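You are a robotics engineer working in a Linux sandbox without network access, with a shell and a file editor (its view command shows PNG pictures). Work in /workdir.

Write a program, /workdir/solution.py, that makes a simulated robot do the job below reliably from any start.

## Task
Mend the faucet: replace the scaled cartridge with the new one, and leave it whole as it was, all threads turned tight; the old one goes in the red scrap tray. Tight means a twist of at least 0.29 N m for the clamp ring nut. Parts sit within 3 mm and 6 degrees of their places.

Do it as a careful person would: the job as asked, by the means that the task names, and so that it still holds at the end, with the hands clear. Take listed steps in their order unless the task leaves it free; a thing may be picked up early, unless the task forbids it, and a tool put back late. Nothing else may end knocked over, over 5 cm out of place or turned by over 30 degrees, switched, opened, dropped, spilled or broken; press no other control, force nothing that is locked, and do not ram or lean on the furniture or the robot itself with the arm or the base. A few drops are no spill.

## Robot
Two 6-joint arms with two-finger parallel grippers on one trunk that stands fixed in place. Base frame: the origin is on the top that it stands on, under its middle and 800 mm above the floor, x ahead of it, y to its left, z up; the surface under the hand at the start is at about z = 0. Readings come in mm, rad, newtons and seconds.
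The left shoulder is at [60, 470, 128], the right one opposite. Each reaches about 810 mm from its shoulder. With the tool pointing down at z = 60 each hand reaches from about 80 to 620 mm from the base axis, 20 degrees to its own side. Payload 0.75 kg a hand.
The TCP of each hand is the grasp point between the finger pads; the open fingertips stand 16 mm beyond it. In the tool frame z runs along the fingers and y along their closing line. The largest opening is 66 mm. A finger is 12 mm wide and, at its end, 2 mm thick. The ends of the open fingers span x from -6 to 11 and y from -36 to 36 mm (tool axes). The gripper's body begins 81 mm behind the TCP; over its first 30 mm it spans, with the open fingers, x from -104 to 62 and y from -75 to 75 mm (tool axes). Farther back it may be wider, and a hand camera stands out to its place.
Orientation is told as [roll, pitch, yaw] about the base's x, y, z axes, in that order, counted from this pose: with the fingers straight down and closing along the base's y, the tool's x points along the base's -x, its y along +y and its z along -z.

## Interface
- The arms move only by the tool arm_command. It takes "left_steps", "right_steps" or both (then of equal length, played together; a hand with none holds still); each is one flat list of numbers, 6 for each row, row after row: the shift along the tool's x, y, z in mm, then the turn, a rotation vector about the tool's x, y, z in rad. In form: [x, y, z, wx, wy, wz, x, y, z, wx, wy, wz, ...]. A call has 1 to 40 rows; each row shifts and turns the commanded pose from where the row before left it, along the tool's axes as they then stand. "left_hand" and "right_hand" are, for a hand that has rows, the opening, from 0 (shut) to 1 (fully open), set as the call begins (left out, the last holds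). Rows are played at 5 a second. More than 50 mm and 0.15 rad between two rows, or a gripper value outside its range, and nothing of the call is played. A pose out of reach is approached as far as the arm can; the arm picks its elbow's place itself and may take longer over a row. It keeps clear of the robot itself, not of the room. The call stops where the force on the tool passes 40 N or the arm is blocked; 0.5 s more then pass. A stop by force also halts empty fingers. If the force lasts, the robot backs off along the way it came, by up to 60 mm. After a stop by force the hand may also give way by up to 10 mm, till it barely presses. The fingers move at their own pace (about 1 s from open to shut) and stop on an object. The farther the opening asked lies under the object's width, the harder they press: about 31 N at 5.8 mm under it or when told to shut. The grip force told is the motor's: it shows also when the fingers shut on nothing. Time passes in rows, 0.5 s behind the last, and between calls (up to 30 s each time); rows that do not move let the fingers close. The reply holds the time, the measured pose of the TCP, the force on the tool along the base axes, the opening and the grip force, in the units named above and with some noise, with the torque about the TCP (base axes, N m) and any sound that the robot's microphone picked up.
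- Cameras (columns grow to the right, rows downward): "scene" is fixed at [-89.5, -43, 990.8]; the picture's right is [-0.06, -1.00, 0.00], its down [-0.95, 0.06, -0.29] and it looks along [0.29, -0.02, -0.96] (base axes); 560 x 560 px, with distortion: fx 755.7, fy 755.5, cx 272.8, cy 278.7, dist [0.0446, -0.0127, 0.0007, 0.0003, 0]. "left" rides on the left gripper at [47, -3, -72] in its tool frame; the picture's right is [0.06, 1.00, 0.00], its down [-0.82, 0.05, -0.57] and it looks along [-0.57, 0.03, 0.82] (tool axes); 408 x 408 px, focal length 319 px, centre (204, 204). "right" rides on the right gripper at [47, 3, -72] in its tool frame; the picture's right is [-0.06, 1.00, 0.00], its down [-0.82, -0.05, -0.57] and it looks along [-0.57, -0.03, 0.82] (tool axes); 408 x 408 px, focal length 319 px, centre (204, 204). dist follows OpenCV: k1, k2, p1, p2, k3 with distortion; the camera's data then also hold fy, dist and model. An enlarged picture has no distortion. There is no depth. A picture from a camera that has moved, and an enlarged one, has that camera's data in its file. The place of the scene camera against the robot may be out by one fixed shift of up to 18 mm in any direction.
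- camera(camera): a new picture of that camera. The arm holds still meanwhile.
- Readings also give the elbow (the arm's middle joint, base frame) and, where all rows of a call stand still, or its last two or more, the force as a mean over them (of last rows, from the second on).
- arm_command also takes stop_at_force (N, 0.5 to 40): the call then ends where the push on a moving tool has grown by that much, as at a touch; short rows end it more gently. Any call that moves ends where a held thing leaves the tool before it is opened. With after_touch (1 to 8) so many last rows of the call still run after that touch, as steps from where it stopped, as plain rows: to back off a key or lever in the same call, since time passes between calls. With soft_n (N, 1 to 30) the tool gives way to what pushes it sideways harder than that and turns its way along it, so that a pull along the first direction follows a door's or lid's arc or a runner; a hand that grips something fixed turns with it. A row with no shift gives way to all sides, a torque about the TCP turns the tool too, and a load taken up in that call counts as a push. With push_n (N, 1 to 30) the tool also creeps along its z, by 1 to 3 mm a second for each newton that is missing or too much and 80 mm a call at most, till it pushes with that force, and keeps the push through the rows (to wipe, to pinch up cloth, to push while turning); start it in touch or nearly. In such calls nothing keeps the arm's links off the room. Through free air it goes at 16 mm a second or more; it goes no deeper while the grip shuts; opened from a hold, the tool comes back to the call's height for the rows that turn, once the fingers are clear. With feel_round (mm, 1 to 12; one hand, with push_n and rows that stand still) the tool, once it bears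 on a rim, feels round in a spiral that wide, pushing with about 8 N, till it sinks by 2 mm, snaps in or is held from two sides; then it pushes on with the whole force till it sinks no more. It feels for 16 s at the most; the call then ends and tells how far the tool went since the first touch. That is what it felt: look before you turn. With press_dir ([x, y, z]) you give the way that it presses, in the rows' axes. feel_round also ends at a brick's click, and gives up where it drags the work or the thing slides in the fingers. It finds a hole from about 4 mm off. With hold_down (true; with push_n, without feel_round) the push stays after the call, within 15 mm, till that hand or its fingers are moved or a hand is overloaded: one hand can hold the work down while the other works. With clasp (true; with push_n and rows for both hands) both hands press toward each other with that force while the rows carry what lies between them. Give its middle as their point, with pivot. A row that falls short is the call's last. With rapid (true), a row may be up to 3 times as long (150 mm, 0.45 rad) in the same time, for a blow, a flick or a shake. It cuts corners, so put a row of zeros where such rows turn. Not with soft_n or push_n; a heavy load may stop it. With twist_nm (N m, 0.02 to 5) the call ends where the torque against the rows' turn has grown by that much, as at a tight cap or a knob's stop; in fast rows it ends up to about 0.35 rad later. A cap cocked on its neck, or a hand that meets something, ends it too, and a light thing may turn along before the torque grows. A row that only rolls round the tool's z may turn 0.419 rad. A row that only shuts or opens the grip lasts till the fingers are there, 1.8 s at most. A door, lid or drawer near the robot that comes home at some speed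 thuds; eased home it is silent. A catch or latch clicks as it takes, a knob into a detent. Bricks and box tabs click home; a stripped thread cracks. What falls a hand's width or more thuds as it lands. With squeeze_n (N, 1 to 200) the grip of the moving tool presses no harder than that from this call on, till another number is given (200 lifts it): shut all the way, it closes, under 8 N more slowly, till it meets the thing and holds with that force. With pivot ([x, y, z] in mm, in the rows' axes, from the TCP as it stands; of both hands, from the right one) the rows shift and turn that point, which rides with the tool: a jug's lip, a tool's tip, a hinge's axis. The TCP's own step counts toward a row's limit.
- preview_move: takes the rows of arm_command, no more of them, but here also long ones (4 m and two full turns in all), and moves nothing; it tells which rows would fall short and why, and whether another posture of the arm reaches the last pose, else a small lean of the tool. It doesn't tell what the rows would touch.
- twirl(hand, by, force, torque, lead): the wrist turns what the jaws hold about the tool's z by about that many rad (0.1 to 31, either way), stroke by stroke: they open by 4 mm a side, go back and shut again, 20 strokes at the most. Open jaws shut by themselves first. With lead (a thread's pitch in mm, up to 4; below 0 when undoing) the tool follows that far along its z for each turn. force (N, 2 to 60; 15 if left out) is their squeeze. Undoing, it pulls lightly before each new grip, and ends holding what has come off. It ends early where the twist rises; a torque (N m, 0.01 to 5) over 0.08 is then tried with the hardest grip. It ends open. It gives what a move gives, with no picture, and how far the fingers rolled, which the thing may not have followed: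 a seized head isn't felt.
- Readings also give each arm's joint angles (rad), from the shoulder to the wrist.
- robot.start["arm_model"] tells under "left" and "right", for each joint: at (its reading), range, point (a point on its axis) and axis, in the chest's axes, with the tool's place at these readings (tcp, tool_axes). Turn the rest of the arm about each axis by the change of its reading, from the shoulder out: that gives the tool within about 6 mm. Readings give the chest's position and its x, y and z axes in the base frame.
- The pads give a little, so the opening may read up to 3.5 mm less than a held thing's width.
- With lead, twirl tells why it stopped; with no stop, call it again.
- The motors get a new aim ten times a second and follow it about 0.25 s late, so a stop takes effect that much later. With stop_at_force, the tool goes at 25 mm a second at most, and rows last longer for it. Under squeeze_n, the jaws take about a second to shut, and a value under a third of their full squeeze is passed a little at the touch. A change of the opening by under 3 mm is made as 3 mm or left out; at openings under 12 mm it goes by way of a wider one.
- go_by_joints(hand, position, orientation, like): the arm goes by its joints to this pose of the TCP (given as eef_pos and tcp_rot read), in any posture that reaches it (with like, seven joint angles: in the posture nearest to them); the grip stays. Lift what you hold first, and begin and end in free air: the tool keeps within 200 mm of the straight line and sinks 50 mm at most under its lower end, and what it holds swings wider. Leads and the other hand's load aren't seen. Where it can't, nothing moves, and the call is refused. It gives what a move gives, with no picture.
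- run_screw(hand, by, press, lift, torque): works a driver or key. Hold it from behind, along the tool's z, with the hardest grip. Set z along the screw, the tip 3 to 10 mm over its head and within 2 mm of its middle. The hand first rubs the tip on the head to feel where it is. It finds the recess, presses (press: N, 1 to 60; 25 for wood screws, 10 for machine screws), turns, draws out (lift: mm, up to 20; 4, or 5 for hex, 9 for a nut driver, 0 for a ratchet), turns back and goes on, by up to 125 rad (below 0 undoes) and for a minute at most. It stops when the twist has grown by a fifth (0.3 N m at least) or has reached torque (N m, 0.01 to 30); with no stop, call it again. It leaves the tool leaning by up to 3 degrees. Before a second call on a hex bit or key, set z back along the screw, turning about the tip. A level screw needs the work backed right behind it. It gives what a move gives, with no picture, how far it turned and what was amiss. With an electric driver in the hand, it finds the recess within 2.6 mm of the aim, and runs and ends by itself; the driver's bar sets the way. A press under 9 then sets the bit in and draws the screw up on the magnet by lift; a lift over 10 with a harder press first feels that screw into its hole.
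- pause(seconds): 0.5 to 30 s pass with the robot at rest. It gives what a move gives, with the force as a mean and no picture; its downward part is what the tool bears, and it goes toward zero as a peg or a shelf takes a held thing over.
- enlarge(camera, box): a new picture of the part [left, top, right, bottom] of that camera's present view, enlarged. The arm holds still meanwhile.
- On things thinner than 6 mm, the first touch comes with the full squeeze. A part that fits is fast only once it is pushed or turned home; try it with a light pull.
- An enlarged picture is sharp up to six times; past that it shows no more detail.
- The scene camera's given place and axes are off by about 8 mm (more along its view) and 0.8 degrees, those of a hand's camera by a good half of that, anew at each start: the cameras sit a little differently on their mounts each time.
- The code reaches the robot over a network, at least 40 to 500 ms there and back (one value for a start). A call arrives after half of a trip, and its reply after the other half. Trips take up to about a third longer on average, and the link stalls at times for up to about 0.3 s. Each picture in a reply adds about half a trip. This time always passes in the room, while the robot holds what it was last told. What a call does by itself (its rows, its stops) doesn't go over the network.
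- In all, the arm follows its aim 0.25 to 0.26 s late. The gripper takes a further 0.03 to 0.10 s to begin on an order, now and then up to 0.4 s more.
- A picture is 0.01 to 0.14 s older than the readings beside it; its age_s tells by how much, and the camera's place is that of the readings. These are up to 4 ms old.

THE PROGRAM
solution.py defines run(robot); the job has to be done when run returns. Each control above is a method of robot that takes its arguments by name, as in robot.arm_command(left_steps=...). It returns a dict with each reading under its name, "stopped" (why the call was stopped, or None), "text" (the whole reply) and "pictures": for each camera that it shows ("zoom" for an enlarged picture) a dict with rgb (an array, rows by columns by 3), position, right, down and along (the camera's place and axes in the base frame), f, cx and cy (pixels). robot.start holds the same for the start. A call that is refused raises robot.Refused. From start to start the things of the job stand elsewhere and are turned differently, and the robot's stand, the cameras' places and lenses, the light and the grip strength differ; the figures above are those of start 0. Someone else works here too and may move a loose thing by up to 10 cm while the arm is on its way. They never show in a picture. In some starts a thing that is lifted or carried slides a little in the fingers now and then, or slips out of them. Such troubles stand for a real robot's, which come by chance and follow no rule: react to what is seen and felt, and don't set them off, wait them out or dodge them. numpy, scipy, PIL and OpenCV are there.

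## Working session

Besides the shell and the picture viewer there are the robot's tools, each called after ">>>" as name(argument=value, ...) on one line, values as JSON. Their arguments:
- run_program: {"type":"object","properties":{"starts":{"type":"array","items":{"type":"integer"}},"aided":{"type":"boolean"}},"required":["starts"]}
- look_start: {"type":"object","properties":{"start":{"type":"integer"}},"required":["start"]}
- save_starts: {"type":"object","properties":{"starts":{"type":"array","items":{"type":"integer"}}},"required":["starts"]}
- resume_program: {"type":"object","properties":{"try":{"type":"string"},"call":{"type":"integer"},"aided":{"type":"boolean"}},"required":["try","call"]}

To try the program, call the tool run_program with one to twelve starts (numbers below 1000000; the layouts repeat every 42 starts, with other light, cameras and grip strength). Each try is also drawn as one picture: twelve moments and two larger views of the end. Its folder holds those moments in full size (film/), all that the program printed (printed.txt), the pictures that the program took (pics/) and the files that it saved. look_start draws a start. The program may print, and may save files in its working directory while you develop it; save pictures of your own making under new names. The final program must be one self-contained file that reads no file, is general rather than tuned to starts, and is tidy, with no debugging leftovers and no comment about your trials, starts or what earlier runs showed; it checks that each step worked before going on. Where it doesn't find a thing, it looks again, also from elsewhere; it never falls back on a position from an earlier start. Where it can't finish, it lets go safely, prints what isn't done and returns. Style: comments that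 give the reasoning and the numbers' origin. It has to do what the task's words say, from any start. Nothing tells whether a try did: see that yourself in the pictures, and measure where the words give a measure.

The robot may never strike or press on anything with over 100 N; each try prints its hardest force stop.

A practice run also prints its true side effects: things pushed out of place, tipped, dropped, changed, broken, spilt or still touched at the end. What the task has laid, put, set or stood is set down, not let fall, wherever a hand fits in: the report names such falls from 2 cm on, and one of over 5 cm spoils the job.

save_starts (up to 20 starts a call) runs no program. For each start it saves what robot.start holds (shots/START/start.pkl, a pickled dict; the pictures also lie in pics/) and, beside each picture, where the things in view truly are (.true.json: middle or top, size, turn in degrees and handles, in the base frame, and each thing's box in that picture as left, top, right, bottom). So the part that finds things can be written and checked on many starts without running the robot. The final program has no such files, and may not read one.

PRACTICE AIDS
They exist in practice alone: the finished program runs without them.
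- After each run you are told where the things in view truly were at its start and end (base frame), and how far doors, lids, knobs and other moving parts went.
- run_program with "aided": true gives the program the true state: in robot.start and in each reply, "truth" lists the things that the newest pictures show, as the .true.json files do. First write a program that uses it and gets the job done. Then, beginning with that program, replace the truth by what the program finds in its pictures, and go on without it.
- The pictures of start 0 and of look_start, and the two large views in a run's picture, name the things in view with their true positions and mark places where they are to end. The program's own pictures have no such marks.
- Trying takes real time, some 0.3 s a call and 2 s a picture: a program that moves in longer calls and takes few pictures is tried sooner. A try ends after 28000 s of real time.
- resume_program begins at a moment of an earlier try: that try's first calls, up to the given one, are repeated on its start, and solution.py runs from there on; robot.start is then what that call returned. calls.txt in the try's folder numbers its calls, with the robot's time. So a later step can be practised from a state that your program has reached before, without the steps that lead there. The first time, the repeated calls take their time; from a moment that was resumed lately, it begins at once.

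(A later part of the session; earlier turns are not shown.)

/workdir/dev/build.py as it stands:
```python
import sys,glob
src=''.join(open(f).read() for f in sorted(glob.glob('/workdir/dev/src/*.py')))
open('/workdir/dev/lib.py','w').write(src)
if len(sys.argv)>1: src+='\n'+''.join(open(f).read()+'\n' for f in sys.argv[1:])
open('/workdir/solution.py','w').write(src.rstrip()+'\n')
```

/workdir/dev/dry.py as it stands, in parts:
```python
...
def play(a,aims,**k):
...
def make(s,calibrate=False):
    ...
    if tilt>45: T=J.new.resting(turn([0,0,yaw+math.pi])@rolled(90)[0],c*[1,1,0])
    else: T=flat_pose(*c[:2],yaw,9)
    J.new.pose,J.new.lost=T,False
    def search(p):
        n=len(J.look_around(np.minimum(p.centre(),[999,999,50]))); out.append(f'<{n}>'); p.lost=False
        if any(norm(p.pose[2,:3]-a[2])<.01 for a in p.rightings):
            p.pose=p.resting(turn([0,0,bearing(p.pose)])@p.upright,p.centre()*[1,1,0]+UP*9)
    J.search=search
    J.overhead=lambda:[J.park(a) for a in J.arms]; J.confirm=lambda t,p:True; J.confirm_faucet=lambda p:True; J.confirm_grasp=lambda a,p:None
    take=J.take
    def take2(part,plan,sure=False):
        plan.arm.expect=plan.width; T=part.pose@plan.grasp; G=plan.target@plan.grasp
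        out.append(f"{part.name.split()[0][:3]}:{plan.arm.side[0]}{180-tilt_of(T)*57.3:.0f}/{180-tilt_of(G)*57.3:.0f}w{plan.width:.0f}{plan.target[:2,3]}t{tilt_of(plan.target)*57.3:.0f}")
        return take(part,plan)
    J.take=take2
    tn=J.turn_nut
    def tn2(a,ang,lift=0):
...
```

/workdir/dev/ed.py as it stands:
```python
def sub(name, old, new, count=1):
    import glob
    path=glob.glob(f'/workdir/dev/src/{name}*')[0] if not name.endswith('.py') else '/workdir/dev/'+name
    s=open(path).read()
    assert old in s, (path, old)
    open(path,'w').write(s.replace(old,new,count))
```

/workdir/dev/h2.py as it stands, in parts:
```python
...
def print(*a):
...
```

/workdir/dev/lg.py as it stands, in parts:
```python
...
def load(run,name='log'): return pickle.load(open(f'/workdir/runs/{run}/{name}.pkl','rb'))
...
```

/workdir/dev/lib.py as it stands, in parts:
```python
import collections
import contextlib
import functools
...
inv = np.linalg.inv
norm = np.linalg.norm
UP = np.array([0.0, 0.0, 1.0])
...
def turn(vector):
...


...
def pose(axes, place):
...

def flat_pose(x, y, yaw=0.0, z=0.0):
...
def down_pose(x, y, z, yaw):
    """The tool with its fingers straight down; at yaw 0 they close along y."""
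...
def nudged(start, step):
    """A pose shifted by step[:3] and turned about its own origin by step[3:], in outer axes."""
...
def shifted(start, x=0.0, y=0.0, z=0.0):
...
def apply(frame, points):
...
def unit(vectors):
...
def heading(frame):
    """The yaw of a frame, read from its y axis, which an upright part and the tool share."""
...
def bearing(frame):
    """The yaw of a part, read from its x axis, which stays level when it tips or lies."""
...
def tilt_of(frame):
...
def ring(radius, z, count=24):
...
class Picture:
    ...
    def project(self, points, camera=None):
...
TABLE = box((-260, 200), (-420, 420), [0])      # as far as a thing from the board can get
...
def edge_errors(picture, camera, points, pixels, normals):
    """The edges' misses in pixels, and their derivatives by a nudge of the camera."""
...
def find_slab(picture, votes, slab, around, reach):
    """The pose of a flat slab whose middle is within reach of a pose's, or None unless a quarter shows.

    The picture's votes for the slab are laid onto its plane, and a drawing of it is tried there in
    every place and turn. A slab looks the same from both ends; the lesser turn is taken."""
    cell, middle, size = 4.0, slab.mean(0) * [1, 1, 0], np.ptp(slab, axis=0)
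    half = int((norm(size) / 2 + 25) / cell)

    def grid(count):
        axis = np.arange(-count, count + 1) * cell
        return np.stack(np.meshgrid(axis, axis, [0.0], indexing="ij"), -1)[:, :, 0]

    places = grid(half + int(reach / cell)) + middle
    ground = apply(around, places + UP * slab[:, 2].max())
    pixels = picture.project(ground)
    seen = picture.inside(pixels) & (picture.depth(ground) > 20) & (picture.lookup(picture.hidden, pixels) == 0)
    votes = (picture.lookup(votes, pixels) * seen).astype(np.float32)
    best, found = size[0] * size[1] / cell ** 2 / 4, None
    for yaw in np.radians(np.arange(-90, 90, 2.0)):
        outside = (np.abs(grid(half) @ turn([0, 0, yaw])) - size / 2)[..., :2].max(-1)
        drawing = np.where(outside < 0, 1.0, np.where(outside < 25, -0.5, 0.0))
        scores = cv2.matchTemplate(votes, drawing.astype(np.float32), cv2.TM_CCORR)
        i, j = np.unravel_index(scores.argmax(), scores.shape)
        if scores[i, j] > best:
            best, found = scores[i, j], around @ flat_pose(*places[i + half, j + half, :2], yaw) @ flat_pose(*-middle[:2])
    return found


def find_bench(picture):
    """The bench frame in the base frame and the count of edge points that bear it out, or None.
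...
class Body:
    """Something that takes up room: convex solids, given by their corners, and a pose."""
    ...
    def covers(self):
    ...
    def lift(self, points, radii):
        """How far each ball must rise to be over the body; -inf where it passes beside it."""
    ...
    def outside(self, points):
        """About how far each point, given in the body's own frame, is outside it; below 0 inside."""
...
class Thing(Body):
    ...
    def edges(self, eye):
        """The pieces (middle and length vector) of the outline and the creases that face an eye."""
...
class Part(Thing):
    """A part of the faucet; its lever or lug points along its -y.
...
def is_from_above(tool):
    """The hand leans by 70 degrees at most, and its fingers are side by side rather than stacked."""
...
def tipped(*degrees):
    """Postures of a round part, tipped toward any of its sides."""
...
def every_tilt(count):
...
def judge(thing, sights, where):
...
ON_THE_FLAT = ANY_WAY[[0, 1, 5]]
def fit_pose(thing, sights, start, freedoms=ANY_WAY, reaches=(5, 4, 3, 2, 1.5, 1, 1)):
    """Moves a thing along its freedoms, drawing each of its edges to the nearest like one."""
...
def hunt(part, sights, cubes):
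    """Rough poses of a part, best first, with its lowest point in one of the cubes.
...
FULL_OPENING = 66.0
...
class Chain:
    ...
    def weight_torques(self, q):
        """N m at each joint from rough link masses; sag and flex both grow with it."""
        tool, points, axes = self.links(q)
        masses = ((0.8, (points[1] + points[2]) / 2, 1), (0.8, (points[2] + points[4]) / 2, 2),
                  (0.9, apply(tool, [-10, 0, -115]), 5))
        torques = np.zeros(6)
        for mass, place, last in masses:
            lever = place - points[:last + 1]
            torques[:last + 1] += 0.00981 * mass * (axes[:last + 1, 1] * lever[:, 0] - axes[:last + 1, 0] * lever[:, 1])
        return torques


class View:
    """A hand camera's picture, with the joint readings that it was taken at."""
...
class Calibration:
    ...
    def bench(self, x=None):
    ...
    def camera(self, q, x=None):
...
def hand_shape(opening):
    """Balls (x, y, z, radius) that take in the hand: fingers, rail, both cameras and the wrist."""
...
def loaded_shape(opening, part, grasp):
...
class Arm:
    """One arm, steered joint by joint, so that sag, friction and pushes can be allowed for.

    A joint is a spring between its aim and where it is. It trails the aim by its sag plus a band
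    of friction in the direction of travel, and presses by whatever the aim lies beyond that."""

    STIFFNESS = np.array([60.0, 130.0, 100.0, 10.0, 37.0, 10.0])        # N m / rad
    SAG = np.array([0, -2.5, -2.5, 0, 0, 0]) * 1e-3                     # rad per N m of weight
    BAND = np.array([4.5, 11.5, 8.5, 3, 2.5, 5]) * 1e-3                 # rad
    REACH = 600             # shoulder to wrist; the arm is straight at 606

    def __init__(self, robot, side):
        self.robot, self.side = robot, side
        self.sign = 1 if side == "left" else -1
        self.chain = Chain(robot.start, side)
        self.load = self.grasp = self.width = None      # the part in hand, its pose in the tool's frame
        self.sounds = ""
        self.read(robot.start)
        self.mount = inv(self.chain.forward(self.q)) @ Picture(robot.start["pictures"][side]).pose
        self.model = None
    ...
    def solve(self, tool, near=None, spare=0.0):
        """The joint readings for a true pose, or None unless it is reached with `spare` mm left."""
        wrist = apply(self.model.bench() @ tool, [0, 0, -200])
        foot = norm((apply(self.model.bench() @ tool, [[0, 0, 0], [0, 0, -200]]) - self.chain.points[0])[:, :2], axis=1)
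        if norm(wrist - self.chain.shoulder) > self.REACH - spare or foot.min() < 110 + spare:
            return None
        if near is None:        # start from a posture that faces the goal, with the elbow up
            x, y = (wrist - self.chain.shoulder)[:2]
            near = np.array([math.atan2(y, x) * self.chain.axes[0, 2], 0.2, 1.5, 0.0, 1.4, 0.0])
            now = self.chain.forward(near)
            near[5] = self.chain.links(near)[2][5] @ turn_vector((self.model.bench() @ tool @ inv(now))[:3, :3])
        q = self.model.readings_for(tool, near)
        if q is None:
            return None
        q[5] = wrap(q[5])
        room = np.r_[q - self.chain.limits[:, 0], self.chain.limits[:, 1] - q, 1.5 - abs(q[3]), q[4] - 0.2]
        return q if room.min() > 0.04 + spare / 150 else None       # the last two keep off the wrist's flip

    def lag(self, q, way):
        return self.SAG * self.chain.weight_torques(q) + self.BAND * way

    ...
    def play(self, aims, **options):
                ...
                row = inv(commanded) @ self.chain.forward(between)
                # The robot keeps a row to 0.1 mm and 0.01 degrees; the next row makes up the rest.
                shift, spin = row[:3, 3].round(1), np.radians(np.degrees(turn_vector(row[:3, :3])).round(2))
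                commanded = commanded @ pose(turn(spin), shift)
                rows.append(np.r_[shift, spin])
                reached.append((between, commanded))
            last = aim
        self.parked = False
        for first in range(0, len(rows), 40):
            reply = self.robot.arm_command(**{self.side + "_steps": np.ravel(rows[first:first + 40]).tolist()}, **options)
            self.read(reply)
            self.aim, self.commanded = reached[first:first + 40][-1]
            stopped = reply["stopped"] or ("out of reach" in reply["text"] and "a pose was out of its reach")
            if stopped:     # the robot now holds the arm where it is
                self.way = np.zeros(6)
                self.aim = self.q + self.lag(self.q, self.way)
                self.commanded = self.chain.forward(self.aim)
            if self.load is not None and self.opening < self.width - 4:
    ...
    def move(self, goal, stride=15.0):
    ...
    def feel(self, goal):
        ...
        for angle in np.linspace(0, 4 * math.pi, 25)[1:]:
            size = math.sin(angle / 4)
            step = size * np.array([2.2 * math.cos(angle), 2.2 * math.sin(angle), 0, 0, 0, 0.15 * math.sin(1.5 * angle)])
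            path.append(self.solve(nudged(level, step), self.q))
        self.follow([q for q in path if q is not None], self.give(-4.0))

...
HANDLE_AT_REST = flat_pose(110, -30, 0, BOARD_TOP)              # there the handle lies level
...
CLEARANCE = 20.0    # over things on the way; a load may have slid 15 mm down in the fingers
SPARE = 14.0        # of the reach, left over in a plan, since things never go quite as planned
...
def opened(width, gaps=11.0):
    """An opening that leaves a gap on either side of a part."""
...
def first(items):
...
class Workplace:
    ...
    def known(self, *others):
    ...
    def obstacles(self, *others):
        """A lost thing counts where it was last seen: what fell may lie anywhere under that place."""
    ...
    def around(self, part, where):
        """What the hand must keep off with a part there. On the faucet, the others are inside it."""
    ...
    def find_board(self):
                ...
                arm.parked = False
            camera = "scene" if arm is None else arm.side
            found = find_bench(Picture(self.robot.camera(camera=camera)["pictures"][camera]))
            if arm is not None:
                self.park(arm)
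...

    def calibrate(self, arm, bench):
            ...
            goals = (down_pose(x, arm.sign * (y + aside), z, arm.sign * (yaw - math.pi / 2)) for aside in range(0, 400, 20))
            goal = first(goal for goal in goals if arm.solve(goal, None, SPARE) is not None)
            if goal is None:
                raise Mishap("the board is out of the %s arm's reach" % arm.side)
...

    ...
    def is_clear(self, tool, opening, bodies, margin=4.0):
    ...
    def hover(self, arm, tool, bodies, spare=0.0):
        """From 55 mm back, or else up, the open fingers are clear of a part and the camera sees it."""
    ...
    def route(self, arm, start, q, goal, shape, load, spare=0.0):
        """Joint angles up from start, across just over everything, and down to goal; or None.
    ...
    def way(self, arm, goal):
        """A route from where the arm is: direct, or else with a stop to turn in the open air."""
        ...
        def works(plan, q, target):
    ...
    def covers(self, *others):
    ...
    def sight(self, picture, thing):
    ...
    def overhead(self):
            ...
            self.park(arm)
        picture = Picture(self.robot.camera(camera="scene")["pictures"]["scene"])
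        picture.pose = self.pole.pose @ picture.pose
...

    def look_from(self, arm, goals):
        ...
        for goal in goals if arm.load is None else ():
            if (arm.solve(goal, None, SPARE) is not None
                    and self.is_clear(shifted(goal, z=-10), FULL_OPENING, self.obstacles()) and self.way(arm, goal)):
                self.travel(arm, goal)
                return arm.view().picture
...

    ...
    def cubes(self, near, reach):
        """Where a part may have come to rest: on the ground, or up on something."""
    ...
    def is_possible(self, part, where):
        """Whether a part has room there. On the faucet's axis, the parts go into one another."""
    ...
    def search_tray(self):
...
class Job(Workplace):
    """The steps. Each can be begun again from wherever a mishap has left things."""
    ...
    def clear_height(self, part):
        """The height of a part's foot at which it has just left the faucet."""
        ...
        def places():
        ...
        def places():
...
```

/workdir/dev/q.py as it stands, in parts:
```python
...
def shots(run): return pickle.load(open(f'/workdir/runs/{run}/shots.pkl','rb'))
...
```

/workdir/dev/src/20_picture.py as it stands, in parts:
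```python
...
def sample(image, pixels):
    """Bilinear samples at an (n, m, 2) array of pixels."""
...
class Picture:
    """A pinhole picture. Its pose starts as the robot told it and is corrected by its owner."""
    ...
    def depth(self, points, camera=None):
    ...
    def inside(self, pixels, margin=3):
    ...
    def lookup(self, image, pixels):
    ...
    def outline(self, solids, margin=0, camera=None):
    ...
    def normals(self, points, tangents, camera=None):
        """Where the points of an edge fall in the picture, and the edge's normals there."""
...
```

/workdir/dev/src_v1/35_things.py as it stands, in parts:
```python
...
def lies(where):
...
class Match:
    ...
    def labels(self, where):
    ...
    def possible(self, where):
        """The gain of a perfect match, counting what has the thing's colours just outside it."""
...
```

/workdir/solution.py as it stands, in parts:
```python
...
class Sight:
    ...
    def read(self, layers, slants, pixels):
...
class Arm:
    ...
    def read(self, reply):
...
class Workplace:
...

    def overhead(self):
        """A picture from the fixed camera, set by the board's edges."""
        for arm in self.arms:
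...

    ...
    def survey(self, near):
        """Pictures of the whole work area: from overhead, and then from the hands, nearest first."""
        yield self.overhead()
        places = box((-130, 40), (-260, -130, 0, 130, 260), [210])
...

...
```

```bash
cd /workdir && python3 - <<'E'
import re,ast,collections
s=open('solution.py').read(); t=ast.parse(s)
names=set()
for n in ast.walk(t):
    if isinstance(n,(ast.FunctionDef,ast.ClassDef)): names.add(n.name)
    if isinstance(n,ast.Assign):
        for x in ast.walk(n):
            if isinstance(x,ast.Name) and isinstance(x.ctx,ast.Store) and x.id.isupper(): names.add(x.id)
            if isinstance(x,ast.Attribute) and isinstance(x.ctx,ast.Store): names.add(x.attr)
print([n for n in names if len(re.findall(r'\b'+n+r'\b',s))<2])
L=[len(l) for l in s.split('\n')]
print({w:sum(l>w for l in L) for w in (100,110,115,120,125)})
# default arguments never passed
E
grep -n -E ".{121,}" dev/src/*.py | cut -c9-175; python3 -m pyflakes solution.py 2>&1 | head -3
```

```text
[]
{100: 177, 110: 59, 115: 30, 120: 15, 125: 3}
20_picture.py:54:        robot = cv2.morphologyEx((labels == labels[0, 0]).astype(np.uint8), cv2.MORPH_CLOSE, np.ones((21, 21), np.uint8))
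30_board.py:153:            best, found = scores[i, j], around @ flat_pose(*places[i + half, j + half, :2], yaw) @ flat_pose(*-middle[:2])
35_things.py:47:            hidden |= np.where(near > far, shares, 0).max(1, initial=0) < np.where(near > far, 1, shares).min(1, initial=1)
35_things.py:73:            pieces += [np.r_[a + (b - a) * (i + 0.5) / count, (b - a) / count, faces[0], faces[-1]] for i in range(count)]
50_arm.py:120:            reply = self.robot.arm_command(**{self.side + "_steps": np.ravel(rows[first:first + 40]).tolist()}, **options)
50_arm.py:233:            step = size * np.array([2.2 * math.cos(angle), 2.2 * math.sin(angle), 0, 0, 0, 0.15 * math.sin(1.5 * angle)])
55_workplace.py:120:            goals = (down_pose(x, arm.sign * (y + aside), z, arm.sign * (yaw - math.pi / 2)) for aside in range(0, 400, 20))
55_workplace.py:161:            places = start[:3, 3] + np.outer(shares, chord) + np.outer(np.sin(math.pi * shares) * bend, unit(np.cross(chord, UP)))
55_workplace.py:183:        detours = [[pose(end[:3, :3], [x, y * arm.sign, 190]) for end in (start, goal)] for x, y in ((10, 110), (-40, 200))]
55_workplace.py:214:        room = sum(np.all([np.isinf(body.lift(grid, size + space)) for body in bodies], 0) * 1 for space in (12, 28, 45))
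55_workplace.py:263:                    and self.route(arm, start @ plan.grasp, q, tool, loaded_shape(plan.width, part, inv(plan.grasp)), part, spare)
55_workplace.py:366:        matches = sorted((match for match in matches if self.is_possible(part, match.pose)), key=lambda match: -match.weight)[:6]
55_workplace.py:386:        unknown = picture.outline([TABLE]) > picture.outline(self.covers() + self.clutter.covers() + self.pole.covers(), 3)
55_workplace.py:424:            found = find_slab(picture, np.where(picture.warm > 0.55, 1.0, -1.0), self.tray.corners, flat_pose(40, 0), 340)
55_workplace.py:429:                self.tray.pose = best(fit_pose(self.tray, sights, start, 2 * ON_THE_FLAT, reaches) for start in starts).pose
python3.13: No module named pyflakes
```

```bash
cd /workdir && cp -r dev/src dev/src_v2 && grep -n -E "^.{113,120}$" dev/src/*.py | sed 's#dev/src/##; s#_[a-z]*.py##' | cut -c1-135
```

```text
10:123:    rings = [np.array([[x, y, low], [x, y, high], [-x, y, high], [-x, y, low]], float) for y, x, low, high in profile]
35:132:            lines = ring(1, 0, 12) @ turn([0, 0, -level]) if line is None else np.array([line, np.negative(line)])
35:138:                if is_from_above(where @ grasp) and (self.outside(apply(grasp, hand[:, :3])) > hand[:, 3]).all():
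35:179:    return Part("clamp ring nut", shells, [], 87, holds, every_tilt(150), np.eye(3), tipped(22.5, 34), tipped(90))
37:55:        keep = picture.inside(pixels) & (picture.lookup(picture.hidden, pixels) == 0) & (picture.depth(points) > 20)
37:64:        return sample(layers.reshape(-1, size), np.clip(pixels, 0, size - 1) + slants[:, None, None] * [0, size])
37:74:        across, alike = np.abs((apart * normals).sum(2)) < max(1.5, 0.7 * scale), np.abs(normals @ normals.T) > 0.9
37:131:            places = np.rint(np.clip(pixels, 0, picture.size - 1)).astype(int) @ strides + slants * picture.size ** 2
40:23:            points.append(corners[a] + np.linspace(margin, 1 - margin, count)[:, None] * (corners[b] - corners[a]))
40:78:            torques[:last + 1] += 0.00981 * mass * (axes[:last + 1, 1] * lever[:, 0] - axes[:last + 1, 0] * lever[:, 1])
40:98:    SPREAD = np.r_[0.02, 0.02, 0.02, 0.05, 0.04, 0.05, 6, 6, 8, 0.01, 0.01, 0.01, 25, 25, 3, 0.03, 0.0015, 0.008]
40:137:            outline = np.array([outer + 600 * unit(back - outer), outer, near, far, far + 600 * unit(root - far)])
40:160:        self.fingers = (picture, points, pixels + (rise @ steps[2:-2] / rise.sum(1))[:, None] * normals, normals)
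40:211:        errors = np.concatenate([edge_errors(view.picture, self.camera(view.q), *view.edges)[0] for view in self.views])
50:67:        return hand_shape(self.opening) if self.load is None else loaded_shape(self.opening, self.load, self.grasp)
50:79:        foot = norm((apply(self.model.bench() @ tool, [[0, 0, 0], [0, 0, -200]]) - self.chain.points[0])[:, :2], axis=1)
50:100:        self.read(self.robot.go_by_joints(hand=self.side, position=told[:3, 3].tolist(), orientation=angles.tolist()))
50:250:        view = View(Picture(self.robot.camera(camera=self.side)["pictures"][self.side]), self.q, self.opening, covers)
55:72:        return norm((where - self.faucet.pose)[:2, 3]) < 12 and where[2, 3] > part.seat - 5 and tilt_of(where) < 0.6
55:143:                     if arm.solve(hover, None, spare) is not None and self.is_clear(hover, FULL_OPENING, bodies))
55:162:            lifts = [body.lift(places[:, None] + offsets, shape[:, 3] + (4 if body is self.pole else CLEARANCE)).max(1)
55:210:        size = max([norm(((part.corners - part.middle) @ axes.T)[:, :2], axis=1).max() for axes in postures], default=0)
55:213:        bodies = self.known(part) + [self.rest] + [Body(self.handle.solids, HANDLE_AT_REST)] * (part is not self.handle)
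55:216:        nearer = shoulders[int(norm(shoulders[1]) < norm(shoulders[0]) - 30)]       # the left side has more room
55:262:            return (self.is_clear(tool, opened(plan.width), bodies) and self.hover(arm, tool, bodies, spare) is not None
55:269:            plan = first(ways[i][0] for i in np.argsort(prices) if prices[i] < np.inf and works(*ways[i], target))
55:313:                    and self.is_clear(shifted(goal, z=-10), FULL_OPENING, self.obstacles()) and self.way(arm, goal)):
55:364:        rough = (where for where in hunt(part, sights, self.cubes(near, reach)) if self.is_possible(part, where))
55:369:            matches = [fit_pose(part, sights, best(judge(part, sights, match.pose @ spin) for spin in spins).pose)
60:123:        arm.move(flat_pose(*self.faucet.pose[:2, 3], heading(part.pose), self.clear_height(part)) @ inv(arm.grasp), 8.0)
```

```bash
cd /workdir/dev && export OMP_NUM_THREADS=1 && python3 - <<'E'
from ed import sub
sub('10','import collections\n','''"""Mends the faucet: handle, dome cover and clamp ring nut come off, the scaled cartridge goes in
the scrap tray, the new one goes in, and nut, dome cover and handle go back on.

The arms are soft and their readings are degrees out, while the parts fit with about a millimetre
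of play. So each arm first calibrates itself on the work board's edges. Parts are found by matching
their shapes to the edges in the pictures, and are looked at again before they are taken and before
they are put on. A part that has slipped or has been moved is searched for, and stood up if it lies.
"""
import collections
''')
sub('10','''    rings = [np.array([[x, y, low], [x, y, high], [-x, y, high], [-x, y, low]], float) for y, x, low, high in profile]
''','''    rings = [np.array([[x, y, low], [x, y, high], [-x, y, high], [-x, y, low]], float)
             for y, x, low, high in profile]
''')
sub('20','''        robot = cv2.morphologyEx((labels == labels[0, 0]).astype(np.uint8), cv2.MORPH_CLOSE, np.ones((21, 21), np.uint8))
''','''        robot = (labels == labels[0, 0]).astype(np.uint8)
        robot = cv2.morphologyEx(robot, cv2.MORPH_CLOSE, np.ones((21, 21), np.uint8))
''')
sub('30','''    best, found = size[0] * size[1] / cell ** 2 / 4, None
''','''    record, found = size[0] * size[1] / cell ** 2 / 4, None
''')
sub('30','''        if scores[i, j] > best:
            best, found = scores[i, j], around @ flat_pose(*places[i + half, j + half, :2], yaw) @ flat_pose(*-middle[:2])
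''','''        if scores[i, j] > record:
            record = scores[i, j]
            found = around @ flat_pose(*places[i + half, j + half, :2], yaw) @ flat_pose(*-middle[:2])
''')
sub('35','''            hidden |= np.where(near > far, shares, 0).max(1, initial=0) < np.where(near > far, 1, shares).min(1, initial=1)
''','''            enter = np.where(near > far, shares, 0).max(1, initial=0)
            leave = np.where(near > far, 1, shares).min(1, initial=1)
            hidden |= enter < leave
''')
sub('35','''            pieces += [np.r_[a + (b - a) * (i + 0.5) / count, (b - a) / count, faces[0], faces[-1]] for i in range(count)]
''','''            pieces += [np.r_[a + (b - a) * (i + 0.5) / count, (b - a) / count, faces[0], faces[-1]]
                       for i in range(count)]
''')
sub('35','''            lines = ring(1, 0, 12) @ turn([0, 0, -level]) if line is None else np.array([line, np.negative(line)])
''','''            lines = ring(1, 0, 12) @ turn([0, 0, -level]) if line is None else np.outer([1, -1], line)
''')
sub('35','''                if is_from_above(where @ grasp) and (self.outside(apply(grasp, hand[:, :3])) > hand[:, 3]).all():
''','''                if (is_from_above(where @ grasp)
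                        and (self.outside(apply(grasp, hand[:, :3])) > hand[:, 3]).all()):
''')
sub('35','''    return Part("clamp ring nut", shells, [], 87, holds, every_tilt(150), np.eye(3), tipped(22.5, 34), tipped(90))
''','''    return Part("clamp ring nut", shells, [], 87, holds, every_tilt(150),
                np.eye(3), tipped(22.5, 34), tipped(90))
''')
sub('37','''        keep = picture.inside(pixels) & (picture.lookup(picture.hidden, pixels) == 0) & (picture.depth(points) > 20)
''','''        keep = picture.inside(pixels) & (picture.depth(points) > 20)
        keep &= picture.lookup(picture.hidden, pixels) == 0
''')
sub('37','''        return sample(layers.reshape(-1, size), np.clip(pixels, 0, size - 1) + slants[:, None, None] * [0, size])
''','''        stacked = np.clip(pixels, 0, size - 1) + slants[:, None, None] * [0, size]
        return sample(layers.reshape(-1, size), stacked)
''')
sub('37','''        across, alike = np.abs((apart * normals).sum(2)) < max(1.5, 0.7 * scale), np.abs(normals @ normals.T) > 0.9
''','''        across = np.abs((apart * normals).sum(2)) < max(1.5, 0.7 * scale)
        alike = np.abs(normals @ normals.T) > 0.9
''')
sub('37','''            places = np.rint(np.clip(pixels, 0, picture.size - 1)).astype(int) @ strides + slants * picture.size ** 2
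''','''            places = np.rint(np.clip(pixels, 0, picture.size - 1)).astype(int) @ strides
            places += slants * picture.size ** 2
''')
sub('40','''            points.append(corners[a] + np.linspace(margin, 1 - margin, count)[:, None] * (corners[b] - corners[a]))
            tangents.append(np.tile(unit(corners[b] - corners[a]) * sign, (count, 1)))
''','''            edge = corners[b] - corners[a]
            points.append(corners[a] + np.linspace(margin, 1 - margin, count)[:, None] * edge)
            tangents.append(np.tile(unit(edge) * sign, (count, 1)))
''')
sub('40','''            lever = place - points[:last + 1]
            torques[:last + 1] += 0.00981 * mass * (axes[:last + 1, 1] * lever[:, 0] - axes[:last + 1, 0] * lever[:, 1])
''','''            lever, axis = place - points[:last + 1], axes[:last + 1]
            torques[:last + 1] += 0.00981 * mass * (axis[:, 1] * lever[:, 0] - axis[:, 0] * lever[:, 1])
''')
sub('40','''    SPREAD = np.r_[0.02, 0.02, 0.02, 0.05, 0.04, 0.05, 6, 6, 8, 0.01, 0.01, 0.01, 25, 25, 3, 0.03, 0.0015, 0.008]
''','''    SPREAD = np.r_[0.02, 0.02, 0.02, 0.05, 0.04, 0.05,      # how far each may be out: the joints,
                   6, 6, 8, 0.01, 0.01, 0.01,               # the camera on its mount,
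                   25, 25, 3, 0.03,                         # the bench as the overhead camera had it,
                   0.0015, 0.008]                           # and rad per N m at shoulder and wrist
''')
sub('40','''            outline = np.array([outer + 600 * unit(back - outer), outer, near, far, far + 600 * unit(root - far)])
''','''            outline = [outer + 600 * unit(back - outer), outer, near, far, far + 600 * unit(root - far)]
''')
sub('40','''        self.fingers = (picture, points, pixels + (rise @ steps[2:-2] / rise.sum(1))[:, None] * normals, normals)
''','''        found = pixels + (rise @ steps[2:-2] / rise.sum(1))[:, None] * normals
        self.fingers = (picture, points, found, normals)
''')
sub('40','''        errors = np.concatenate([edge_errors(view.picture, self.camera(view.q), *view.edges)[0] for view in self.views])
''','''        errors = np.concatenate([edge_errors(view.picture, self.camera(view.q), *view.edges)[0]
                                 for view in self.views])
''')
sub('50','''        return hand_shape(self.opening) if self.load is None else loaded_shape(self.opening, self.load, self.grasp)
''','''        if self.load is None:
            return hand_shape(self.opening)
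        return loaded_shape(self.opening, self.load, self.grasp)
''')
sub('50','''        wrist = apply(self.model.bench() @ tool, [0, 0, -200])
        foot = norm((apply(self.model.bench() @ tool, [[0, 0, 0], [0, 0, -200]]) - self.chain.points[0])[:, :2], axis=1)
        if norm(wrist - self.chain.shoulder) > self.REACH - spare or foot.min() < 110 + spare:
''','''        tip, wrist = apply(self.model.bench() @ tool, [[0, 0, 0], [0, 0, -200]])
        from_foot = min(norm((point - self.chain.points[0])[:2]) for point in (tip, wrist))
        if norm(wrist - self.chain.shoulder) > self.REACH - spare or from_foot < self.FOOT + spare:
''')
sub('50','''    REACH = 600             # shoulder to wrist; the arm is straight at 606
''','''    REACH = 600             # shoulder to wrist; the arm is straight at 606
    FOOT = 110              # nearer to its own first axis, the robot will not take a hand
''')
sub('50','''        self.read(self.robot.go_by_joints(hand=self.side, position=told[:3, 3].tolist(), orientation=angles.tolist()))
''','''        self.read(self.robot.go_by_joints(hand=self.side, position=told[:3, 3].tolist(),
                                          orientation=angles.tolist()))
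''')
sub('50','''        for first in range(0, len(rows), 40):
            reply = self.robot.arm_command(**{self.side + "_steps": np.ravel(rows[first:first + 40]).tolist()}, **options)
            self.read(reply)
            self.aim, self.commanded = reached[first:first + 40][-1]
''','''        for done in range(0, len(rows), 40):
            options[self.side + "_steps"] = np.ravel(rows[done:done + 40]).tolist()
            reply = self.robot.arm_command(**options)
            self.read(reply)
            self.aim, self.commanded = reached[done:done + 40][-1]
''')
sub('50','''            size = math.sin(angle / 4)
            step = size * np.array([2.2 * math.cos(angle), 2.2 * math.sin(angle), 0, 0, 0, 0.15 * math.sin(1.5 * angle)])
            path.append(self.solve(nudged(level, step), self.q))
''','''            step = np.r_[2.2 * math.cos(angle), 2.2 * math.sin(angle), 0, 0, 0, 0.15 * math.sin(1.5 * angle)]
            path.append(self.solve(nudged(level, math.sin(angle / 4) * step), self.q))
''')
sub('50','''        view = View(Picture(self.robot.camera(camera=self.side)["pictures"][self.side]), self.q, self.opening, covers)
''','''        view = View(photograph(self.robot, self.side), self.q, self.opening, covers)
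''')
s=open('src/20_picture.py').read().rstrip('\n')
open('src/20_picture.py','w').write(s+'''


def photograph(robot, camera):
    return Picture(robot.camera(camera=camera)["pictures"][camera])
''')
sub('55','''            camera = "scene" if arm is None else arm.side
            found = find_bench(Picture(self.robot.camera(camera=camera)["pictures"][camera]))
''','''            found = find_bench(photograph(self.robot, "scene" if arm is None else arm.side))
''')
sub('55','''Picture(self.robot.camera(camera="scene")["pictures"]["scene"])''','''photograph(self.robot, "scene")''')
sub('55','''        return norm((where - self.faucet.pose)[:2, 3]) < 12 and where[2, 3] > part.seat - 5 and tilt_of(where) < 0.6
''','''        off_axis = norm((where - self.faucet.pose)[:2, 3])
        return off_axis < 12 and where[2, 3] > part.seat - 5 and tilt_of(where) < 0.6
''')
sub('55','''            goals = (down_pose(x, arm.sign * (y + aside), z, arm.sign * (yaw - math.pi / 2)) for aside in range(0, 400, 20))
''','''            goals = (down_pose(x, arm.sign * (y + aside), z, arm.sign * (yaw - math.pi / 2))
                     for aside in range(0, 400, 20))
''')
sub('55','''                     if arm.solve(hover, None, spare) is not None and self.is_clear(hover, FULL_OPENING, bodies))
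''','''                     if arm.reaches(hover, spare) and self.is_clear(hover, FULL_OPENING, bodies))
''')
sub('55','''if arm.solve(goal, None, SPARE) is not None)
''','''if arm.reaches(goal, SPARE))
''')
sub('55','''            if (arm.solve(goal, None, SPARE) is not None
                    and self.is_clear(shifted(goal, z=-10), FULL_OPENING, self.obstacles()) and self.way(arm, goal)):
''','''            if (arm.reaches(goal, SPARE) and self.is_clear(shifted(goal, z=-10), FULL_OPENING, self.obstacles())
                    and self.way(arm, goal)):
''')
sub('50','''    def lag(self, q, way):''','''    def reaches(self, tool, spare):
        return self.solve(tool, None, spare) is not None

    def lag(self, q, way):''')
sub('55','''            places = start[:3, 3] + np.outer(shares, chord) + np.outer(np.sin(math.pi * shares) * bend, unit(np.cross(chord, UP)))
            lifts = [body.lift(places[:, None] + offsets, shape[:, 3] + (4 if body is self.pole else CLEARANCE)).max(1)
                     for body in self.obstacles(load)]
''','''            places = start[:3, 3] + np.outer(shares, chord)
            places += np.outer(np.sin(math.pi * shares) * bend, unit(np.cross(chord, UP)))
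            balls = places[:, None] + offsets
            lifts = [body.lift(balls, shape[:, 3] + (4 if body is self.pole else CLEARANCE)).max(1)
                     for body in self.obstacles(load)]
''')
sub('55','''        detours = [[pose(end[:3, :3], [x, y * arm.sign, 190]) for end in (start, goal)] for x, y in ((10, 110), (-40, 200))]
''','''        detours = [[pose(end[:3, :3], [x, y * arm.sign, 190]) for end in (start, goal)]
                   for x, y in ((10, 110), (-40, 200))]
''')
sub('55','''        size = max([norm(((part.corners - part.middle) @ axes.T)[:, :2], axis=1).max() for axes in postures], default=0)
''','''        corners = part.corners - part.middle
        size = max([norm(corners @ axes[:2].T, axis=1).max() for axes in postures], default=0)
''')
sub('55','''        bodies = self.known(part) + [self.rest] + [Body(self.handle.solids, HANDLE_AT_REST)] * (part is not self.handle)
        room = sum(np.all([np.isinf(body.lift(grid, size + space)) for body in bodies], 0) * 1 for space in (12, 28, 45))
''','''        bodies = self.known(part) + [self.rest]
        if part is not self.handle:
            bodies.append(Body(self.handle.solids, HANDLE_AT_REST))
        room = np.sum([np.all([np.isinf(body.lift(grid, size + space)) for body in bodies], 0)
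                       for space in (12, 28, 45)], 0)
''')
sub('55','''        nearer = shoulders[int(norm(shoulders[1]) < norm(shoulders[0]) - 30)]       # the left side has more room
''','''        nearer = shoulders[int(norm(shoulders[1]) < norm(shoulders[0]) - 30)]   # the left has more room
''')
sub('55','''            return (self.is_clear(tool, opened(plan.width), bodies) and self.hover(arm, tool, bodies, spare) is not None
                    and self.route(arm, start @ plan.grasp, q, tool, loaded_shape(plan.width, part, inv(plan.grasp)), part, spare)
                    and (holder is not None or start is not part.pose
                         or self.way(arm, self.hover(arm, start @ plan.grasp, self.around(part, start)))))
''','''            if not self.is_clear(tool, opened(plan.width), bodies) or self.hover(arm, tool, bodies, spare) is None:
                return False
            shape = loaded_shape(plan.width, part, inv(plan.grasp))
            if not self.route(arm, start @ plan.grasp, q, tool, shape, part, spare):
                return False
            # The way to the part matters only if this is the next thing to be done.
            return (holder is not None or start is not part.pose
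                    or self.way(arm, self.hover(arm, start @ plan.grasp, self.around(part, start))))
''')
sub('55','''            plan = first(ways[i][0] for i in np.argsort(prices) if prices[i] < np.inf and works(*ways[i], target))
''','''            plan = first(ways[i][0] for i in np.argsort(prices)
                         if prices[i] < np.inf and works(*ways[i], target))
''')
sub('55','''        rough = (where for where in hunt(part, sights, self.cubes(near, reach)) if self.is_possible(part, where))
        matches = [fit_pose(part, sights, where) for where in itertools.islice(rough, 40)]
        matches = sorted((match for match in matches if self.is_possible(part, match.pose)), key=lambda match: -match.weight)[:6]
''','''        possible = functools.partial(self.is_possible, part)
        rough = filter(possible, hunt(part, sights, self.cubes(near, reach)))
        matches = [fit_pose(part, sights, where) for where in itertools.islice(rough, 40)]
        matches = sorted((match for match in matches if possible(match.pose)), key=lambda match: -match.weight)[:6]
''')
sub('55','''            matches = [fit_pose(part, sights, best(judge(part, sights, match.pose @ spin) for spin in spins).pose)
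                       for match in matches]
''','''            spun = [best(judge(part, sights, match.pose @ spin) for spin in spins) for match in matches]
            matches = [fit_pose(part, sights, match.pose) for match in spun]
''')
sub('55','''        unknown = picture.outline([TABLE]) > picture.outline(self.covers() + self.clutter.covers() + self.pole.covers(), 3)
''','''        known = self.covers() + self.clutter.covers() + self.pole.covers()
        unknown = picture.outline([TABLE]) > picture.outline(known, 3)
''')
sub('55','''            found = find_slab(picture, np.where(picture.warm > 0.55, 1.0, -1.0), self.tray.corners, flat_pose(40, 0), 340)
''','''            votes = np.where(picture.warm > 0.55, 1.0, -1.0)        # red
            found = find_slab(picture, votes, self.tray.corners, flat_pose(40, 0), 340)
''')
sub('55','''                self.tray.pose = best(fit_pose(self.tray, sights, start, 2 * ON_THE_FLAT, reaches) for start in starts).pose
''','''                matches = [fit_pose(self.tray, sights, start, 2 * ON_THE_FLAT, reaches) for start in starts]
                self.tray.pose = best(matches).pose
''')
sub('60','''        arm.move(flat_pose(*self.faucet.pose[:2, 3], heading(part.pose), self.clear_height(part)) @ inv(arm.grasp), 8.0)
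''','''        clear = flat_pose(*self.faucet.pose[:2, 3], heading(part.pose), self.clear_height(part))
        arm.move(clear @ inv(arm.grasp), 8.0)
''')
E
cd .. && python3 dev/build.py && grep -n -E "^.{113,}$" dev/src/*.py | cut -c1-160; cd dev; time python3 dry.py 0 4 8 28 33 2>&1 | cut -c1-200
```

```text
dev/src/55_workplace.py:270:            if not self.is_clear(tool, opened(plan.width), bodies) or self.hover(arm, tool, bodies, spare) is None:
dev/src/55_workplace.py:380:        matches = sorted((match for match in matches if possible(match.pose)), key=lambda match: -match.weight)[:6]
0 [200.   0.] ok 8s sim 656 
4 [200.   0.] ok 5s sim 621 
8 [200.  50.] ok 5s sim 583 
28 [200.   0.] ok 16s sim 703 
33 [200. -50.] ok 8s sim 620 
real	0m42.751s
user	0m42.608s
sys	0m0.084s
```

```bash
cd /workdir/dev && export OMP_NUM_THREADS=1 && python3 - <<'E'
from ed import sub
sub('55','''            if not self.is_clear(tool, opened(plan.width), bodies) or self.hover(arm, tool, bodies, spare) is None:
                return False
            shape = loaded_shape(plan.width, part, inv(plan.grasp))
            if not self.route(arm, start @ plan.grasp, q, tool, shape, part, spare):
                return False
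''','''            if (not self.is_clear(tool, opened(plan.width), bodies)
                    or self.hover(arm, tool, bodies, spare) is None):
                return False
            shape = loaded_shape(plan.width, part, inv(plan.grasp))
            if not self.route(arm, start @ plan.grasp, q, tool, shape, part, spare):
                return False
''')
sub('55','''        matches = sorted((match for match in matches if possible(match.pose)), key=lambda match: -match.weight)[:6]
''','''        matches.sort(key=lambda match: -match.weight)
        matches = [match for match in matches if possible(match.pose)][:6]
''')
E
cd .. && python3 dev/build.py && cd dev && cat > tr1.py <<'E'
import sys,pickle,glob; sys.path.insert(0,'/workdir/dev')
from lib import *
import lib
class Refused(Exception): pass
class R: Refused=Refused
r=R(); r.start=pickle.load(open('/workdir/shots/0/start.pkl','rb'))
for run in sorted(glob.glob('/workdir/runs/03[34]_*')):
    S=pickle.load(open(run+'/shots.pkl','rb')); res=[]
    for s in S:
        if s['tag']!='confirm scrap tray' or s['rgb'].shape[0]<500: continue
        J=Job(r); J.pole.pose=s['pole']
        for t in J.things:
            n=getattr(t,'name','faucet'); t.pose,t.lost=s['things'][n]
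        p=Picture(dict(rgb=s['rgb'],f=s['f'],cx=s['centre'][0]+.5,cy=s['centre'][1]+.5,right=s['cam'][:3,0],down=s['cam'][:3,1],along=s['cam'][:3,2],position=s['cam'][:3,3])); p.hidden=s['hidden']
        J.survey=lambda near:[p]
        try: J.search_tray(); ok='+'
        except Mishap: ok='-'
        res.append(f"{ok}{J.tray.pose[:2,3].round()} b{bearing(J.tray.pose)*57.3:.0f} q{judge(J.tray,[J.sight(p,J.tray)],J.tray.pose).quality:.2f}")
    print(run[-9:],*res)
E
python3 tr1.py
```

```text
_start119 +[  99. -230.] b0 q0.50 +[  99. -229.] b-0 q0.51
3_start42 +[  99. -233.] b0 q0.44 +[  99. -233.] b-0 q0.45 +[ 100. -233.] b0 q0.47
3_start53 +[  99. -230.] b0 q0.38 +[ 100. -230.] b-0 q0.42
3_start57 +[  99. -229.] b-0 q0.44 +[ 100. -229.] b0 q0.46
3_start70 +[  99. -230.] b-0 q0.47 +[ 100. -230.] b0 q0.48
3_start71 +[  99. -230.] b0 q0.47
3_start76 +[ 100. -231.] b-0 q0.47 +[ 100. -231.] b-0 q0.45 +[ 100. -231.] b-0 q0.47
3_start82 +[  99. -231.] b-0 q0.43 +[ 100. -231.] b-1 q0.44
_start130 -[  97. -224.] b163 q0.08 -[-170.   31.] b0 q0.16 -[-170.   30.] b0 q0.15
_start131 +[  99. -231.] b-0 q0.39 +[ 100. -231.] b-1 q0.41
_start132 +[  99. -229.] b0 q0.48 +[  99. -230.] b0 q0.49
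_start133 +[  99. -230.] b0 q0.51 +[ 100. -229.] b0 q0.53
_start134 +[ 101. -234.] b180 q0.44 +[ 101. -234.] b179 q0.43 +[ 101. -234.] b-180 q0.44 +[ 102. -234.] b-180 q0.44 +[ 102. -234.] b-180 q0.44 +[ 102. -234.] b-0 q0.41
_start135 +[  99. -232.] b-0 q0.45 +[  99. -232.] b-0 q0.49
4_start71 +[  99. -230.] b0 q0.47 +[  99. -230.] b0 q0.51
4_start76 +[ 100. -231.] b-0 q0.47 +[ 100. -231.] b0 q0.50
```

```bash
cd /workdir/dev && cat > tr2.py <<'E'
import sys,pickle,glob; sys.path.insert(0,'/workdir/dev')
from lib import *
ims=[]
for run in ('034_start130','034_start134'):
    S=pickle.load(open('/workdir/runs/'+run+'/shots.pkl','rb'))
    s=[s for s in S if s['tag']=='confirm scrap tray' and s['rgb'].shape[0]>500][-1]
    p=Picture(dict(rgb=s['rgb'],f=s['f'],cx=s['centre'][0]+.5,cy=s['centre'][1]+.5,right=s['cam'][:3,0],down=s['cam'][:3,1],along=s['cam'][:3,2],position=s['cam'][:3,3]))
    ims.append(np.hstack([s['rgb'],np.repeat((np.clip(p.warm,0,1.1)/1.1*255).astype(np.uint8)[...,None],3,2)]))
    print(run,[ (n,float(p.lookup(p.warm,p.project(np.array(x))).round(2))) for n,x in (('tray',[125,-200,13]),('tray',[75,-260,13]),('wood',[-150,-200,0]),('wood',[-150,200,0]))])
cv2.imwrite('a.png',cv2.resize(np.vstack(ims),None,fx=.7,fy=.7,interpolation=cv2.INTER_AREA)[...,::-1])
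E
python3 tr2.py
```

```text
034_start130 [('tray', 0.18000000715255737), ('tray', -0.10999999940395355), ('wood', 0.09000000357627869), ('wood', 0.05999999865889549)]
034_start134 [('tray', 0.2199999988079071), ('tray', 1.100000023841858), ('wood', 0.15000000596046448), ('wood', 0.14000000059604645)]
```

View /workdir/dev/a.png

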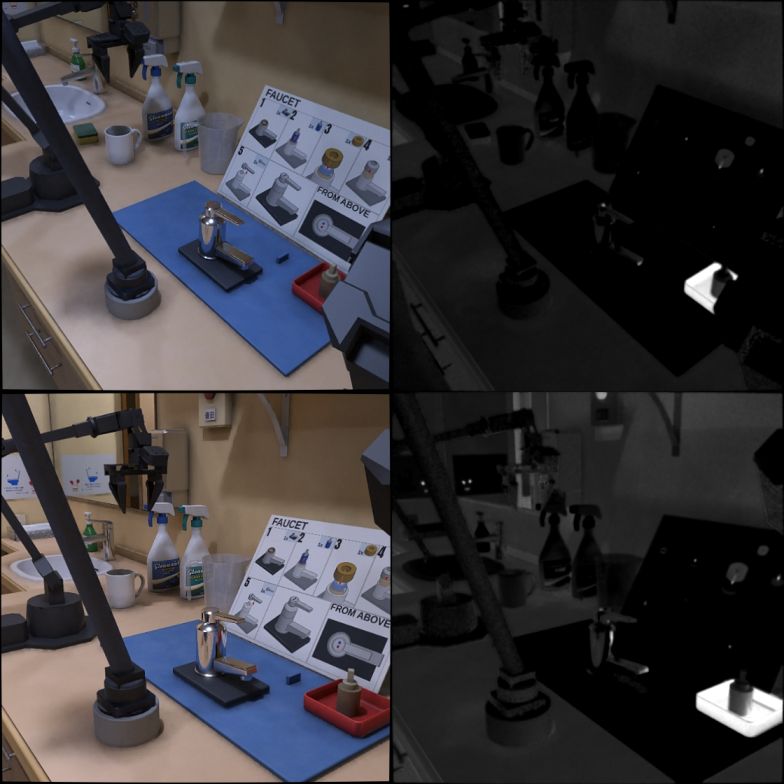

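```bash
cd /workdir/dev && export OMP_NUM_THREADS=1 && sed -i 's/the overhead camera/the scene camera/g; s/from overhead, and then/from the scene camera, and then/; s/def overhead/def overview/; s/self.overhead()/self.overview()/; s/A picture from the fixed camera/A picture from the scene camera/' src/*.py && sed -i 's/J.overhead=/J.overview=/' dry.py && grep -n -i overhead src/*.py; cd .. && python3 dev/build.py && cd dev && python3 dry.py 5 29 && cd .. && md5sum solution.py && cat > dev/chk.py <<'E'
"""Judge end states from the tool's reports saved in the runs' folders, if any"""
import sys,glob,os
for d in sorted(glob.glob(f'/workdir/runs/{sys.argv[1]}_*')): print(d, os.listdir(d)); break
E
python3 dev/chk.py 034
```

```text
5 [250.   0.] ok 6s sim 604 
29 [250.  50.] ok 8s sim 635 
a7e27d2f075eb2f2f1323eb338cca356  solution.py
/workdir/runs/034_start130 ['ck_scrap.pkl', 'ck_set_up.pkl', 'film', 'calls.txt', 'ck_lay_aside_handle.pkl', 'solution.py', 'ck_tighten.pkl', 'trace.txt', 'ck_put_on_handle.pkl', 'ck_lay_aside_dome.pkl', 'ck_put_on_dome.pkl', 'ck_lay_aside_clamp.pkl', 'ck_put_on_clamp.pkl', 'printed.txt', 'ck_put_on_new.pkl', 'shots.pkl', 'ck_find_spare.pkl', 'ck_finish.pkl', 'pics', 'log.pkl', 'film.png']
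```

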